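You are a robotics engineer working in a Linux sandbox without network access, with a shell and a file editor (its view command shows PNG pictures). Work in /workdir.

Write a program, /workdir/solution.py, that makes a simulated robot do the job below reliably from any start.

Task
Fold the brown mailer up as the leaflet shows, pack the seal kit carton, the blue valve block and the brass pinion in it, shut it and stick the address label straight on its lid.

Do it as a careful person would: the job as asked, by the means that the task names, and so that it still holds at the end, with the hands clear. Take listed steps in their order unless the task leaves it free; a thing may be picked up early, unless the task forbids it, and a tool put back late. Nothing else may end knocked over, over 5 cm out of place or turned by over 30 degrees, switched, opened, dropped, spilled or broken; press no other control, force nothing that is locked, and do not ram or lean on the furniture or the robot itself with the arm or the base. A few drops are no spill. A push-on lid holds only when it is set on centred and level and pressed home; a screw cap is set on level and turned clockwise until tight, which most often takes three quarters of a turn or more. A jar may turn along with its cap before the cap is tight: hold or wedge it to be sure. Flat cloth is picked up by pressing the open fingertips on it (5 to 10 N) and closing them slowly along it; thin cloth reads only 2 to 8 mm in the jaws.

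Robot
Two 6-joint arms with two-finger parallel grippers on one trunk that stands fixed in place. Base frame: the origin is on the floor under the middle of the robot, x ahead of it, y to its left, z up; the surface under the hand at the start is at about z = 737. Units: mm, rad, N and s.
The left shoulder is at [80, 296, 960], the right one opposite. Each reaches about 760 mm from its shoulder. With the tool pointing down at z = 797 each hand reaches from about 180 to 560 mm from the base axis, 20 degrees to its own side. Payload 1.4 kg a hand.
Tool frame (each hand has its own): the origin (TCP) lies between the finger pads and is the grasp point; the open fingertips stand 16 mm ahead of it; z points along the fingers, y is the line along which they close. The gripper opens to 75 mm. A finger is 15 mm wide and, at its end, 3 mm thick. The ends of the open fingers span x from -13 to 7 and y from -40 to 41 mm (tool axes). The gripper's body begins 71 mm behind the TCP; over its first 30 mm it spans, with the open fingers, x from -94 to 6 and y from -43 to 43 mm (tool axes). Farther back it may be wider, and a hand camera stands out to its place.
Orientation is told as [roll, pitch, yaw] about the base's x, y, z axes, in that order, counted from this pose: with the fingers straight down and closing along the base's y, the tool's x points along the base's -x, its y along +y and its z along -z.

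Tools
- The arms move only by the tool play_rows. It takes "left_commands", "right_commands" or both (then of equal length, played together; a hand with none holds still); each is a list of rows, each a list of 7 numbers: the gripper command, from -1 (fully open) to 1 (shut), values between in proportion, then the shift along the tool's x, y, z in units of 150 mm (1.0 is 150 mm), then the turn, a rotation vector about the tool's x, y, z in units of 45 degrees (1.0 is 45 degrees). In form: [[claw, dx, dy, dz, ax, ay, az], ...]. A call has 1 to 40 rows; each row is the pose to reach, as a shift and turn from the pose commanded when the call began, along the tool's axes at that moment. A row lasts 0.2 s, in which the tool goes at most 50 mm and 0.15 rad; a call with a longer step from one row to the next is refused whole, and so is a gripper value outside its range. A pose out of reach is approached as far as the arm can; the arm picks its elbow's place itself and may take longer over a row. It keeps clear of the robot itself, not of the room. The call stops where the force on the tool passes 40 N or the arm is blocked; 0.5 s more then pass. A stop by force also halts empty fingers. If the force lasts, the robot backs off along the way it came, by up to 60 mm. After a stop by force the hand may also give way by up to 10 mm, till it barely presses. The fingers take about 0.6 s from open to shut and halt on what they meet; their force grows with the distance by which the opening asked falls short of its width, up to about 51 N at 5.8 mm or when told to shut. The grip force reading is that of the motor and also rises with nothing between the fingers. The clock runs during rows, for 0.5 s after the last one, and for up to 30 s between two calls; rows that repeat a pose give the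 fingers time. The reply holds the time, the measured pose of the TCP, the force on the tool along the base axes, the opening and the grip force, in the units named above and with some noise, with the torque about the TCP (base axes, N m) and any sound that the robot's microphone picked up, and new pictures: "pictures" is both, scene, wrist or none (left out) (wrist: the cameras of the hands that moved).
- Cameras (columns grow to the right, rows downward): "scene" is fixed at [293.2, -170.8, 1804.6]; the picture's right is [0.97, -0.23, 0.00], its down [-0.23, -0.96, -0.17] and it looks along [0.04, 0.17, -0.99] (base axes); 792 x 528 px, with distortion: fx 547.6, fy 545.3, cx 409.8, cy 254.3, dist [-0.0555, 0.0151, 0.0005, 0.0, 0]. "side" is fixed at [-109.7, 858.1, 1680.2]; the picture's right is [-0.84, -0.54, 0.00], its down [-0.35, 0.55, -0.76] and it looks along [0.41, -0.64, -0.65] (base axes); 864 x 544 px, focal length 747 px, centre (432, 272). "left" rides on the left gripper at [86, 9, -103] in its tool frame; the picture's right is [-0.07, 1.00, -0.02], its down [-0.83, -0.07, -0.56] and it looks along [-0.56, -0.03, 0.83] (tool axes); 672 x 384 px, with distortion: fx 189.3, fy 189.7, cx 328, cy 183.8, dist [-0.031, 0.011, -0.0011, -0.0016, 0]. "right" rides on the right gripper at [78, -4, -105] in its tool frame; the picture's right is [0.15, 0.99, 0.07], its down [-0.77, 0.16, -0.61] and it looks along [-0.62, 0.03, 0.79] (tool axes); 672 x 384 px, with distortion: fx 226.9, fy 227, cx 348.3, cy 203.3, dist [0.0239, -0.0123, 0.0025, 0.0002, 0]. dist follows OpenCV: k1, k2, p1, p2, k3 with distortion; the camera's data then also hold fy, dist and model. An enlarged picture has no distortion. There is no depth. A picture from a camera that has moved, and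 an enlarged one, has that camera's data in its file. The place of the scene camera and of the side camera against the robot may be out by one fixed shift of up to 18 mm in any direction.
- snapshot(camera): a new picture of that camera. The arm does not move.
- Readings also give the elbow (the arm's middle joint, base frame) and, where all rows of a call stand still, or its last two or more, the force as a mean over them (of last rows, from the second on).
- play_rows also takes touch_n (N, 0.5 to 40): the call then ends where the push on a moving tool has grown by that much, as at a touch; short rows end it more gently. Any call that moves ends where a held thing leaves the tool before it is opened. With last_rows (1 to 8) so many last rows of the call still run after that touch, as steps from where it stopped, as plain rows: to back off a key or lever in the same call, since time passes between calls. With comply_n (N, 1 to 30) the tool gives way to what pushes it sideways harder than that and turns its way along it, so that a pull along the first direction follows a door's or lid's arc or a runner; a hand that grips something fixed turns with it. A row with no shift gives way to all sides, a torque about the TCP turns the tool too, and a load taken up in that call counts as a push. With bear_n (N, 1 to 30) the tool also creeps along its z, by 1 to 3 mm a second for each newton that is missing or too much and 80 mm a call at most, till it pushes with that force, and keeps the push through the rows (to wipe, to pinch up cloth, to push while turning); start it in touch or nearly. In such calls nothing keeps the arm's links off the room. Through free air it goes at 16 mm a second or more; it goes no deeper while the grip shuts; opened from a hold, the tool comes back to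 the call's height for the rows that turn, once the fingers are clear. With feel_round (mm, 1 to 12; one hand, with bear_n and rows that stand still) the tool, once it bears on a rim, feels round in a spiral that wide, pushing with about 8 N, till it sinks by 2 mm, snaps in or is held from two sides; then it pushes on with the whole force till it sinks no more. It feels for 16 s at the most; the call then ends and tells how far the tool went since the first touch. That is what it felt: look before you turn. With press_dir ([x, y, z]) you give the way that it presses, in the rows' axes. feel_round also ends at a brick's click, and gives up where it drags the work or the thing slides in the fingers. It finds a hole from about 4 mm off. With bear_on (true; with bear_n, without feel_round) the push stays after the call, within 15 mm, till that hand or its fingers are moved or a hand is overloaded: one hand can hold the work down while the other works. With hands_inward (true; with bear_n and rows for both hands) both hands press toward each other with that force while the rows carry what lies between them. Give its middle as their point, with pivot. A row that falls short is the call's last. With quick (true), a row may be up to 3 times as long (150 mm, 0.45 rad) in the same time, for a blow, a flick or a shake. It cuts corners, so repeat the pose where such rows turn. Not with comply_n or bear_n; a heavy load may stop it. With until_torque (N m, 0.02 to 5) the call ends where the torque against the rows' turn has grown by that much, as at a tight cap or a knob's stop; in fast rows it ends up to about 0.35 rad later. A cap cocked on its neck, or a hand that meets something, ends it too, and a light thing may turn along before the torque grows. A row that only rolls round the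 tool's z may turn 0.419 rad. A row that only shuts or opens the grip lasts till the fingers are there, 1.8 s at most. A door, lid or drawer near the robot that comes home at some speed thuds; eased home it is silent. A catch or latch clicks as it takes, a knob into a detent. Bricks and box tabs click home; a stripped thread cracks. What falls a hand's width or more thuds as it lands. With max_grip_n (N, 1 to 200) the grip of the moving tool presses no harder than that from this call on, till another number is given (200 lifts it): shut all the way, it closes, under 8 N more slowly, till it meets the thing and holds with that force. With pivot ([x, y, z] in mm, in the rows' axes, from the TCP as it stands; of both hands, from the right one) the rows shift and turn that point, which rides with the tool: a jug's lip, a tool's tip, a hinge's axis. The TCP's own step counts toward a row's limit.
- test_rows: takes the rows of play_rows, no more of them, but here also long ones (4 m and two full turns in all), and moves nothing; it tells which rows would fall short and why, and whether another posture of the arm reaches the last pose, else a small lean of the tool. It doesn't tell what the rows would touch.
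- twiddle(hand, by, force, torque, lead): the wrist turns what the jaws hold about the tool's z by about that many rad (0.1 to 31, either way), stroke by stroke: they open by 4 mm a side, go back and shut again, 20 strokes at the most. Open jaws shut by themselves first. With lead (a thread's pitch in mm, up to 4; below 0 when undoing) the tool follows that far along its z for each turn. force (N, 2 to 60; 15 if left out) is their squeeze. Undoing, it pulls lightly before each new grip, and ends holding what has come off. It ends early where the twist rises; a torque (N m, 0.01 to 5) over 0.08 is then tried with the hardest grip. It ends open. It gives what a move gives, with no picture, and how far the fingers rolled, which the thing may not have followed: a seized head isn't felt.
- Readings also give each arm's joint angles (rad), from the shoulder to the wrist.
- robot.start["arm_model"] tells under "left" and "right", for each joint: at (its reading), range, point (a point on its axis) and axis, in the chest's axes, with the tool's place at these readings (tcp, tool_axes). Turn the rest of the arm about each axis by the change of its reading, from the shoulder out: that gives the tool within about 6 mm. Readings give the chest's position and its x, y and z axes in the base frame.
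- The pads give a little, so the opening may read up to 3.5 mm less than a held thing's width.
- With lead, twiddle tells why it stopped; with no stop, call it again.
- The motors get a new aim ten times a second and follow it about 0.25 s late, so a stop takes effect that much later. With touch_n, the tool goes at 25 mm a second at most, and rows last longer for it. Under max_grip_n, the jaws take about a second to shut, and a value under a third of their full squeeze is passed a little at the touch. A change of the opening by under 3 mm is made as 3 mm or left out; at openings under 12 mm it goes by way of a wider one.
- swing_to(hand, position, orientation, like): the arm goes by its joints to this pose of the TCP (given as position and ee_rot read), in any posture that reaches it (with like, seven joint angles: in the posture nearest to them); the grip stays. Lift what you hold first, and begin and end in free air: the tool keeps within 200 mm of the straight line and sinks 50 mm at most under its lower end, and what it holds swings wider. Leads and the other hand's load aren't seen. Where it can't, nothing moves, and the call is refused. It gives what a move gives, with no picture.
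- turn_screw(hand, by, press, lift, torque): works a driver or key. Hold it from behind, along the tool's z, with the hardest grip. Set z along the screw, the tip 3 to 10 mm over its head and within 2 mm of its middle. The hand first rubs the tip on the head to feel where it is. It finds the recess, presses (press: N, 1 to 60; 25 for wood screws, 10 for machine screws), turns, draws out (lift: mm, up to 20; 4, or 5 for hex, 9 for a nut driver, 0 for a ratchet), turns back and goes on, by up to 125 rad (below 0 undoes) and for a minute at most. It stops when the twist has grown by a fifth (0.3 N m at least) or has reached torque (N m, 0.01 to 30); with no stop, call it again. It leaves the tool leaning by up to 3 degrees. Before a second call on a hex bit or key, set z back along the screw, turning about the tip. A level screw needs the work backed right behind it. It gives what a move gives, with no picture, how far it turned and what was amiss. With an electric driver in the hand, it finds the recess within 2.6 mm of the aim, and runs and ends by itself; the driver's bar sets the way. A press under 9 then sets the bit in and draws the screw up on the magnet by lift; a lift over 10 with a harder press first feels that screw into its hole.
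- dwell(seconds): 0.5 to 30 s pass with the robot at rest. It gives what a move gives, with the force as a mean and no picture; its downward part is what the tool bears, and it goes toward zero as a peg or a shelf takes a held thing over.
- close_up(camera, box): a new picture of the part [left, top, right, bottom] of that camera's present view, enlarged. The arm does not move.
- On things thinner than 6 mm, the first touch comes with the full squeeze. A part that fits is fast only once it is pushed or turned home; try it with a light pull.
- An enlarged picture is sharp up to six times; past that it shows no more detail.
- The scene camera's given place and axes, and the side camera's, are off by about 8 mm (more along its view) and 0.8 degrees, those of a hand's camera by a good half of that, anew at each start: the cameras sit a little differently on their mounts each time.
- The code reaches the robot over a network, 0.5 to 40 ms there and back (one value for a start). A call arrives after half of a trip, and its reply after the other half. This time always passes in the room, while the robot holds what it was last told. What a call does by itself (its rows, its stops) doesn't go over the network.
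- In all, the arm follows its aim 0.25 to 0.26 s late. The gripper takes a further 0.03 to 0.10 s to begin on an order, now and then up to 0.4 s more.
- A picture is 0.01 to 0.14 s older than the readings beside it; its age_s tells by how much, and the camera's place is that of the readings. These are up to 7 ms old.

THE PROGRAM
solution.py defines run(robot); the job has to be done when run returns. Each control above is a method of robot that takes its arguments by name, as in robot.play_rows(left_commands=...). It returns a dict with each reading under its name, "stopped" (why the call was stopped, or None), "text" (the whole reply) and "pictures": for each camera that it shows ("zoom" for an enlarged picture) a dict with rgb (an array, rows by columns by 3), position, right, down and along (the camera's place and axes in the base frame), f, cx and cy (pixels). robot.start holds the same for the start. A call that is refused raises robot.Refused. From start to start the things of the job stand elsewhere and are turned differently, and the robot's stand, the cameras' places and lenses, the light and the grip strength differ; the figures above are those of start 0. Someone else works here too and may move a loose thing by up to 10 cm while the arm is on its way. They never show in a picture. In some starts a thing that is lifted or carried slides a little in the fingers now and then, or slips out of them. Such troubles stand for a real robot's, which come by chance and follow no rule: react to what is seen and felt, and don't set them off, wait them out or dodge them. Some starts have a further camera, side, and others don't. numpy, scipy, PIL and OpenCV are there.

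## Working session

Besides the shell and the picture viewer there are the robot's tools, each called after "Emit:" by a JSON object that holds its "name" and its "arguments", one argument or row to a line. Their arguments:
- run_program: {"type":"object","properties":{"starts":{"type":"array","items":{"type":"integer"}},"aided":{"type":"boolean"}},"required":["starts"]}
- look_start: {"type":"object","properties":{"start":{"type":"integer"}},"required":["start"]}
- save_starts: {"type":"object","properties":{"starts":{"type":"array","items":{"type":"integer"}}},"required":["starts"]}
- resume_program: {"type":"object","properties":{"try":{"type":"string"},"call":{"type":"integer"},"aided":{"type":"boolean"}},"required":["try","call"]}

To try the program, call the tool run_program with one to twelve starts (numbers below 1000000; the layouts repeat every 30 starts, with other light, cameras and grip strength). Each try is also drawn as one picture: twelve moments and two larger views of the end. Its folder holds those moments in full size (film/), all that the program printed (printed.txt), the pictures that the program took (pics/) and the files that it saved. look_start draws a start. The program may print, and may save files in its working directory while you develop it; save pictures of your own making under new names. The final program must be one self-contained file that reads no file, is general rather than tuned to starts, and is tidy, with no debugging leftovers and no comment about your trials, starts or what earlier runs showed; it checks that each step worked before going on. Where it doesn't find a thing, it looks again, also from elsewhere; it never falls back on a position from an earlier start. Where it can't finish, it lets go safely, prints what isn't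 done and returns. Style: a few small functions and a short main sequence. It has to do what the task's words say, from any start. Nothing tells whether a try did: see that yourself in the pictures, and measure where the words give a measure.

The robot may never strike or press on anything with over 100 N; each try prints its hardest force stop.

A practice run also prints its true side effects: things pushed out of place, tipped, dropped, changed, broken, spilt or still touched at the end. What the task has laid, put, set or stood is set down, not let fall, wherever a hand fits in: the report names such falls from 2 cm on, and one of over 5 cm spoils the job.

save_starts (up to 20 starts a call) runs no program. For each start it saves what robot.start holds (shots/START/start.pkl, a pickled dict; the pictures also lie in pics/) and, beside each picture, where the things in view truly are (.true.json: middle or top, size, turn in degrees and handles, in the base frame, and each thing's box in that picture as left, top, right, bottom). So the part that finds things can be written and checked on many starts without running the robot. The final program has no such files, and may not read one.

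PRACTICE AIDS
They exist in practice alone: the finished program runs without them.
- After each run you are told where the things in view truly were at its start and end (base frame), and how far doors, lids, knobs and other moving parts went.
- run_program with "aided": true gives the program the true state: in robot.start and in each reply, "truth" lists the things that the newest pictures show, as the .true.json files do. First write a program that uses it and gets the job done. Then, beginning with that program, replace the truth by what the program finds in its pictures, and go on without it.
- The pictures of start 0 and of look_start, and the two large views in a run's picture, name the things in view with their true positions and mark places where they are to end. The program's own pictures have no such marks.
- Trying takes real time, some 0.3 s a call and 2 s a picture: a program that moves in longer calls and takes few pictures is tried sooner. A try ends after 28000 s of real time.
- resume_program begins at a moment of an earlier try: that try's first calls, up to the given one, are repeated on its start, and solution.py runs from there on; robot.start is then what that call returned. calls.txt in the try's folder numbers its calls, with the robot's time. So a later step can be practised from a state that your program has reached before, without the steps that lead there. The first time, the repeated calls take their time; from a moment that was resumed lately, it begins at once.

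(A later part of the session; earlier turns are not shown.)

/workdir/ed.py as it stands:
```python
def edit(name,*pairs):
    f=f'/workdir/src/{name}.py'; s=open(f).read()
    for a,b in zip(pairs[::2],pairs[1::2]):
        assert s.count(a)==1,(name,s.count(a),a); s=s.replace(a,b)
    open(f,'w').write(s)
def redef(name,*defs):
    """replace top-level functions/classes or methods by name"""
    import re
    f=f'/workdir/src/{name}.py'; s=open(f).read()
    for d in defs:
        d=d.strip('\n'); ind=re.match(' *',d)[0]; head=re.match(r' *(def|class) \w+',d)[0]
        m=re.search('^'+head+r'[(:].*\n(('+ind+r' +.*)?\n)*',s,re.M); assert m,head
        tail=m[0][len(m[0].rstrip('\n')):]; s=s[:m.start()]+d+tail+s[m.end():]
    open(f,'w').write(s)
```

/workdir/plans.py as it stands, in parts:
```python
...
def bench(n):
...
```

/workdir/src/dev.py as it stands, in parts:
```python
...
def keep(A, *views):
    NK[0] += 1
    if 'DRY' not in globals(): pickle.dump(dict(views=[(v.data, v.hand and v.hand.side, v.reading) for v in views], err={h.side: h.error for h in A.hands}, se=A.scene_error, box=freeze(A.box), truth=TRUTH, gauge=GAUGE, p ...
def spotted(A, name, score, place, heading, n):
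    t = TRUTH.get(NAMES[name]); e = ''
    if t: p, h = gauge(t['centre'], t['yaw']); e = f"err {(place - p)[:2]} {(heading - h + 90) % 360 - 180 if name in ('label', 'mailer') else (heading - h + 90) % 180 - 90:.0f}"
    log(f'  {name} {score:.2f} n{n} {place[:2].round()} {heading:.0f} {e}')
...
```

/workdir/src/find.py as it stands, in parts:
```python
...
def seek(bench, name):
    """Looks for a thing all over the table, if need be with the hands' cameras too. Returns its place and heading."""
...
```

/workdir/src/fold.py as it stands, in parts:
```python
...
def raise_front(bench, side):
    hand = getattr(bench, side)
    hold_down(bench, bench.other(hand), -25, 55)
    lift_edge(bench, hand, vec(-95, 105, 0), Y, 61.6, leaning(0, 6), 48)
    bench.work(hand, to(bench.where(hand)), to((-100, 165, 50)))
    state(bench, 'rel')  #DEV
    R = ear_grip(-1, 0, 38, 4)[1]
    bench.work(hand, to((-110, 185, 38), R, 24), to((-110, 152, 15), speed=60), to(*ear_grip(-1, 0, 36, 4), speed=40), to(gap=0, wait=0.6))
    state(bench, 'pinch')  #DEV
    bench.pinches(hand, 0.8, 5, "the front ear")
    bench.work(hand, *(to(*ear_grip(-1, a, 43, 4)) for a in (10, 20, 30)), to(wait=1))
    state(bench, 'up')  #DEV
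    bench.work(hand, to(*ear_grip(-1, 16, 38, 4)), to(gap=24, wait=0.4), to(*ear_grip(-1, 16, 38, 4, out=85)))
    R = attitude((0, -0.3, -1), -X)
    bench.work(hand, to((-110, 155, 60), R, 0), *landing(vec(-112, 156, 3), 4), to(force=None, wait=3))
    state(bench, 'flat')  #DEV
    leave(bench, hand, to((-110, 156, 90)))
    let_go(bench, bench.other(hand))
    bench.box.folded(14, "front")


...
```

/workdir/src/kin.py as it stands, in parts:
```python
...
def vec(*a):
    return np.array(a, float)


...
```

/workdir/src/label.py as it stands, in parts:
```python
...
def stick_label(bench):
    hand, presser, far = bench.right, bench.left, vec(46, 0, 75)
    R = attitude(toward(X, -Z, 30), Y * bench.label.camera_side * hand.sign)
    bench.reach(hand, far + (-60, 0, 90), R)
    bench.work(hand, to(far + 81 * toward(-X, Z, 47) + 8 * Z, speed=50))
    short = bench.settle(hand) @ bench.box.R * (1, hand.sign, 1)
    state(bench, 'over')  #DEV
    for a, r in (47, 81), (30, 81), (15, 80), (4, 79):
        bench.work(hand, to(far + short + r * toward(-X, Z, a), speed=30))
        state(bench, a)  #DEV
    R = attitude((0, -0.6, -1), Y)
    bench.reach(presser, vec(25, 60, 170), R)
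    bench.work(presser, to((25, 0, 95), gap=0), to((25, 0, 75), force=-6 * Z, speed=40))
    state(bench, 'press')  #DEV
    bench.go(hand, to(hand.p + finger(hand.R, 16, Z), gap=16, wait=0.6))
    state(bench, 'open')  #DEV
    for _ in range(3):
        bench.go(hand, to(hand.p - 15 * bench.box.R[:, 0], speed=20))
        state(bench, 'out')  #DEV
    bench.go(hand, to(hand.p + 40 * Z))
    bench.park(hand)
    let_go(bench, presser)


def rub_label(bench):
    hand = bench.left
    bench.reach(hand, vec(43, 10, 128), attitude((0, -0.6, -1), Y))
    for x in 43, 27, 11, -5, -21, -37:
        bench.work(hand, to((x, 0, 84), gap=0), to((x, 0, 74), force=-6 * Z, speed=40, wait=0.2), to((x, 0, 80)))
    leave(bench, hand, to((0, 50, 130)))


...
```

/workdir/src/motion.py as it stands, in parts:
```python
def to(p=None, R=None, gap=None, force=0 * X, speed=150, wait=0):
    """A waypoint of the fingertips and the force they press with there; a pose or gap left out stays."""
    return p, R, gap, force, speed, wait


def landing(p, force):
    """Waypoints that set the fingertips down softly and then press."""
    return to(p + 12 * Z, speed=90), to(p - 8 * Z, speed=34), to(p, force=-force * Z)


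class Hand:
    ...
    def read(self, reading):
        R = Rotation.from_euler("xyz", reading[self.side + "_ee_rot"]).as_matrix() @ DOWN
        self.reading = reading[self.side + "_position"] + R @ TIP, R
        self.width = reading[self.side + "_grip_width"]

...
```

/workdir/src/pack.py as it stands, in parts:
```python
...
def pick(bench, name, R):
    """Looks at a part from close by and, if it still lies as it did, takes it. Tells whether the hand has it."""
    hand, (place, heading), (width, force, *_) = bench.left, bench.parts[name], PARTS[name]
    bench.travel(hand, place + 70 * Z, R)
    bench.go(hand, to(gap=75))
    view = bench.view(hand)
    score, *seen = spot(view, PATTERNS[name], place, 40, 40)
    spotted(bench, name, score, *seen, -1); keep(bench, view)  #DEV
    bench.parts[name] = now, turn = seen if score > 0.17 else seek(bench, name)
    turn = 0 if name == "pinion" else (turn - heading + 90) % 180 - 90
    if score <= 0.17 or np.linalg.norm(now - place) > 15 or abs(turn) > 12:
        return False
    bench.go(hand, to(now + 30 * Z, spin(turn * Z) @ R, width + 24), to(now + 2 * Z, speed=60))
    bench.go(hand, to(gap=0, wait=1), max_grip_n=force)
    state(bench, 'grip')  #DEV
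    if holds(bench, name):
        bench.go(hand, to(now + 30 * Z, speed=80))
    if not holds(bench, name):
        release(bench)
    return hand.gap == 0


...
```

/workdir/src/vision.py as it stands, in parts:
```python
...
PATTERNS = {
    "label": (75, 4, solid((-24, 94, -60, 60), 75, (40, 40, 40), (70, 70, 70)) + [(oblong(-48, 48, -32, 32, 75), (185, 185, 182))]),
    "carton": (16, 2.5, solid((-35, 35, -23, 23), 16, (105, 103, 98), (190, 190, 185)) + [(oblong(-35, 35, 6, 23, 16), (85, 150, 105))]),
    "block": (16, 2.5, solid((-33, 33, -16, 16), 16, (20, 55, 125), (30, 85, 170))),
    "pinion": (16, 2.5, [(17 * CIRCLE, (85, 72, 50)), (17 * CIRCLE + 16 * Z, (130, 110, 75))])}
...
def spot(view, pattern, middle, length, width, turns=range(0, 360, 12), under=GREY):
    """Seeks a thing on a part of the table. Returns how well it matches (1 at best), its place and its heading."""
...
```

```bash
cd /workdir && python3 - <<'E'
exec(open('/workdir/ed.py').read())
edit('fold','to(force=None, wait=3))','to(force=-4 * Z, wait=3))')
E
./mk && python3 dry.py 0 2>&1 | tail -4 | cut -c1-200; for f in runs/07[345]*/log.txt; do grep -B1 -A2 -E '^  (carton|pinion) (-0|0\.1[0-7])' $f | cut -c1-150 | sed "s|^|${f:5:12} |"; done
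```

```text
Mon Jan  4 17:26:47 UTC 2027
plan (380,40,-10) 15b 15a 16 16 16 15 13b (450,40,10) 10 35 35 34 5 13 35;aside pinion [410. 400. 737.5] 94.0;aside carton [500. 400. 737.5] 85.0;aside block [450. 480. 737.5] 84.0;
dry: t 584 calls 431
MB 203
073_start70/ left hand out of reach, approached as far as the arm can: row 8 (row 8: joint 6 at its end (1 is at the shoulder); short by 20.0 mm and 0.0 rad)
073_start70/   pinion 0.16 n-1 [294. 232.] 2 err [-108.5 -146.6] 31
073_start70/   pinion 0.35 n4 [400. 376.] 39 err [-3.  -2.6] 68
073_start70/   pinion 0.35 n4 [400. 376.] 39 err [-2.  -2.6] 68
073_start84/   loc k41 0.98 [439.  45.  14.] err [1.4 0.8 0.6] F=87 B=89 L=-1
073_start84/   carton 0.16 n-1 [268. 535.] 91 err [-18.   83.1] 84
073_start84/   carton 0.50 n1 [283. 452.] 7 err [-2.5  0.1] 0
073_start84/   carton 0.23 n-1 [282. 454.] 7 err [-4.   2.1] 0
074_start68/   carton 0.60 n1 [480. 474.] 89 err [ 0.4 -4.5] 3
074_start68/   carton 0.15 n-1 [482. 476.] 87 err [ 1.9 -3.5] 1
074_start68/   carton 0.60 n1 [480. 474.] 89 err [ 0.4 -4.5] 3
074_start68/   carton 0.61 n1 [480. 474.] 89 err [ 0.4 -4.5] 3
074_start68/   carton 0.17 n-1 [482. 475.] 87 err [ 1.9 -4. ] 1
074_start68/   carton 0.61 n1 [480. 474.] 89 err [ 0.4 -4.5] 3
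074_start68/   carton 0.61 n1 [480. 474.] 89 err [ 0.4 -4.5] 3
075_start66/ [down] 518 
075_start66/   carton -0.01 n-1 [453. 437.] -52 err [-66.1 -36.8] 78
075_start66/   carton 0.63 n1 [520. 472.] 49 err [ 0.4 -1.8] -1
075_start66/   carton 0.55 n-1 [521. 476.] 51 err [1.9 2.7] 1
075_start68/   carton 0.60 n1 [480. 476.] 89 err [-0.4 -3.3] 3
075_start68/   carton 0.14 n-1 [482. 476.] 87 err [ 1.6 -2.8] 1
075_start68/   carton 0.60 n1 [480. 476.] 89 err [-0.4 -3.3] 3
075_start68/   carton 0.61 n1 [480. 476.] 89 err [-0.4 -3.3] 3
075_start68/   carton 0.12 n-1 [482. 476.] 89 err [ 1.6 -2.8] 3
075_start68/   carton 0.60 n1 [480. 476.] 89 err [-0.4 -3.3] 3
075_start68/   carton 0.61 n1 [480. 476.] 89 err [-0.4 -3.3] 3
```

```bash
cd /workdir && grep -n -E 'carton' runs/075_start66/log.txt | cut -c1-200 | head; grep -n -E 'carton' runs/073_start84/log.txt | cut -c1-200 | head -8; grep -n -E 'pinion' runs/073_start70/log.txt | cut -c1-200 | head -8; python3 - <<'E'
import pickle,cv2,glob,numpy as np
ims=[]
for f in sorted(glob.glob('runs/075_start68/k0*.pkl')):
    d=pickle.load(open(f,'rb'))
    if len(d['views'])==1 and d['views'][0][1]=='left': ims.append(d['views'][0][0]['rgb'][:,:,::-1]); print(f)
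ims=ims[:4]; cv2.imwrite('pics/m.png',np.vstack([np.hstack(ims[:2]),np.hstack(ims[2:4])]))
E
```

```text
6:  carton 0.67 n1 [454. 448.] 52 err [-5.7 -2.4] 2
11:  carton 0.64 n1 [452. 458.] 52 err [-7.7  8.1] 2
149:== carton call 297
151:  carton 0.63 n-1 [458. 450.] 50 err [-0.6 -1.5] -1
152:[grip] 518 l=(40,401,5 e -1,0,-0 w0 F-0.1,-0.2,0.0 N1) carton=102,421,8,46,0
154:  carton -0.01 n-1 [453. 437.] -52 err [-66.1 -36.8] 78
155:  carton 0.63 n1 [520. 472.] 49 err [ 0.4 -1.8] -1
156:  carton 0.55 n-1 [521. 476.] 51 err [1.9 2.7] 1
159:[down] 550 l=(1,-45,5 e -1,0,-2 w46 F0.6,0.0,-0.9 N3) carton=1,-42,12,0,0
162:[carton done] 557 l=(-34,229,160 e -5,1,0 w55 F-1.5,0.3,2.1 N6)
6:  carton 0.47 n1 [238. 511.] 7 err [-1.7  1.2] -2
180:== carton call 428
182:  carton 0.38 n-1 [244. 513.] 7 err [-0.4  2.8] -2
183:[grip] 701 l=(-72,504,6 e -2,-2,-4 w45 F1.9,0.3,-4.7 N5) carton=-74,504,8,-8,0
185:[exc] 703 l=(-47,432,30 e 0,0,0 w45 F0.0,0.0,0.0 N7) r=(-36,-231,170 e 0,0,0 w30 F0.0,0.0,0.0 N2) carton=-49,433,32,-8,1
188:  carton 0.16 n-1 [268. 535.] 91 err [-18.   83.1] 84
189:  carton 0.50 n1 [283. 452.] 7 err [-2.5  0.1] 0
190:  carton 0.23 n-1 [282. 454.] 7 err [-4.   2.1] 0
8:  pinion 0.61 n1 [314. 200.] 29 err [ 0.1 -2.2] 57
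14:  pinion 0.51 n-1 [316. 208.] 30 err [2.1 5.8] 58
16:aside pinion [420.  430.  743.3] 90.0
18:[exc] 73 l=(271,374,30 e 0,0,0 w32 F0.0,0.0,0.0 N6) r=(-647,-53,215 e 0,0,0 w75 F0.0,0.0,0.0 N1) pinion=266,367,34,109,0
20:  pinion 0.16 n-1 [294. 232.] 2 err [-108.5 -146.6] 31
21:  pinion 0.35 n4 [400. 376.] 39 err [-3.  -2.6] 68
22:  pinion 0.35 n4 [400. 376.] 39 err [-2.  -2.6] 68
24:[drag] 123 l=(127,173,-2 e 5,0,-1 w0 F3.8,0.2,-7.9 N6) r=(-57,-42,1 e -3,5,-0 w0 F-1.6,3.1,-7.5 N9) box=426,-15,741,10,0 pinion=266,367,8,109,0
runs/075_start68/k02.pkl
runs/075_start68/k03.pkl
runs/075_start68/k04.pklTraceback (most recent call last):
  File "<stdin>", line 6, in <module>
    return _nx.concatenate(arrs, 0, dtype=dtype, casting=casting)
           ~~~~~~~~~~~~~~~^^^^^^^^^^^^^^^^^^^^^^^^^^^^^^^^^^^^^^^
ValueError: all the input array dimensions except for the concatenation axis must match exactly, but along dimension 1, the array at index 0 has size 1344 and the array at index 1 has size 672
```

View /workdir/pics/m.png

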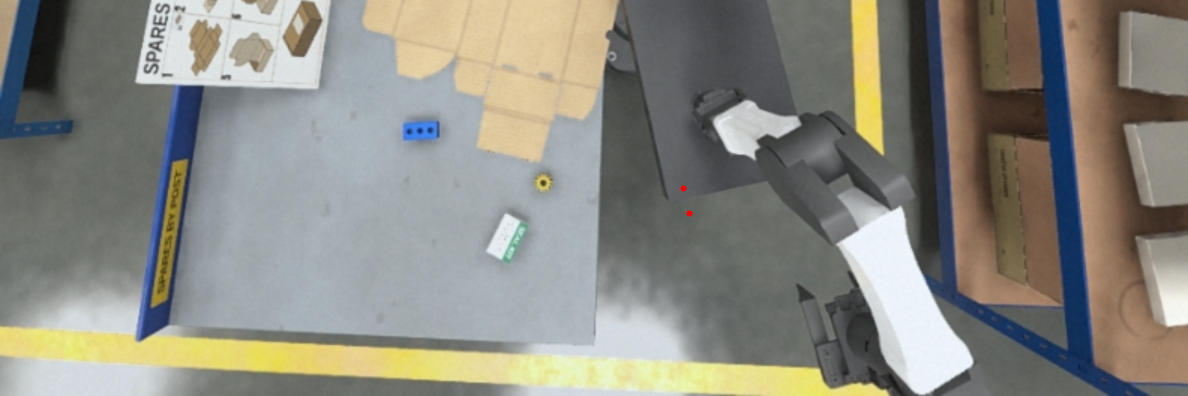

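```bash
cd /workdir && python3 - <<'E'
import pickle,cv2,glob,numpy as np
ims=[pickle.load(open(f'runs/075_start68/k0{k}.pkl','rb'))['views'][0][0]['rgb'][:,:,::-1] for k in (2,4)]
cv2.imwrite('pics/m.png',np.hstack(ims))
E
```

```text
(no output)
```

View /workdir/pics/m.png

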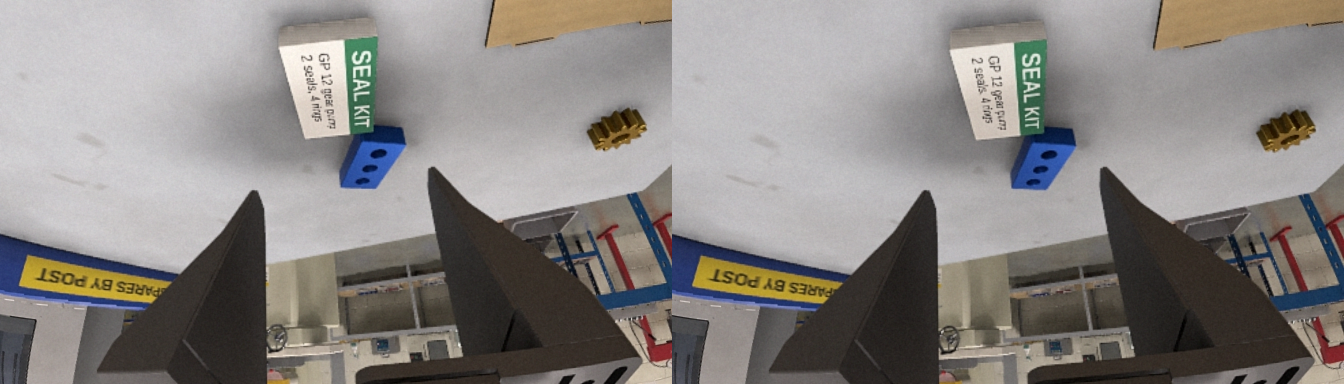

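```bash
cd /workdir && python3 - <<'E'
exec(open('/workdir/ed.py').read())
edit('pack','''    score, *seen = spot(view, PATTERNS[name], place, 40, 40)
    spotted(bench, name, score, *seen, -1); keep(bench, view)  #DEV
    bench.parts[name] = now, turn = seen if score > 0.17 else seek(bench, name)
    turn = 0 if name == "pinion" else (turn - heading + 90) % 180 - 90
    if score <= 0.17 or np.linalg.norm(now - place) > 15 or abs(turn) > 12:
        return False
''','''    score, now, turn = spot(view, PATTERNS[name], place, 40, 40)
    spotted(bench, name, score, now, turn, -1); keep(bench, view)  #DEV
    turn = 0 if name == "pinion" else (turn - heading + 90) % 180 - 90
    if score < 0.05 + (np.linalg.norm(now - place) + abs(turn)) / 100:
        bench.parts[name] = seek(bench, name)
        return False
''')
edit('label','''to((25, 0, 95), gap=0), to((25, 0, 75), force=-6 * Z, speed=40))''','''to((25, 0, 100), gap=0), *landing(vec(25, 0, 75), 6))''',
'''to((x, 0, 84), gap=0), to((x, 0, 74), force=-6 * Z, speed=40, wait=0.2), to((x, 0, 80)))''','''to(gap=0), *landing(vec(x, 0, 74), 6), to(force=-6 * Z), to((x, 0, 84)))''')
E
./mk && python3 dry.py 19 2>&1 | tail -4 | cut -c1-200
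```

```text
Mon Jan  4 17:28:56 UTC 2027
plan (380,180,10) 10a 10a 10 10 (310,140,-5) 11 11 7c (440,20,0) 21 40 43 41 10 (450,20,15) 8 34;aside carton [480. 450. 735.5] 84.0;aside block [570. 470. 735.5] 87.0;aside pinion [430. 510. 735.5] 7
dry: t 640 calls 459
MB 193
```

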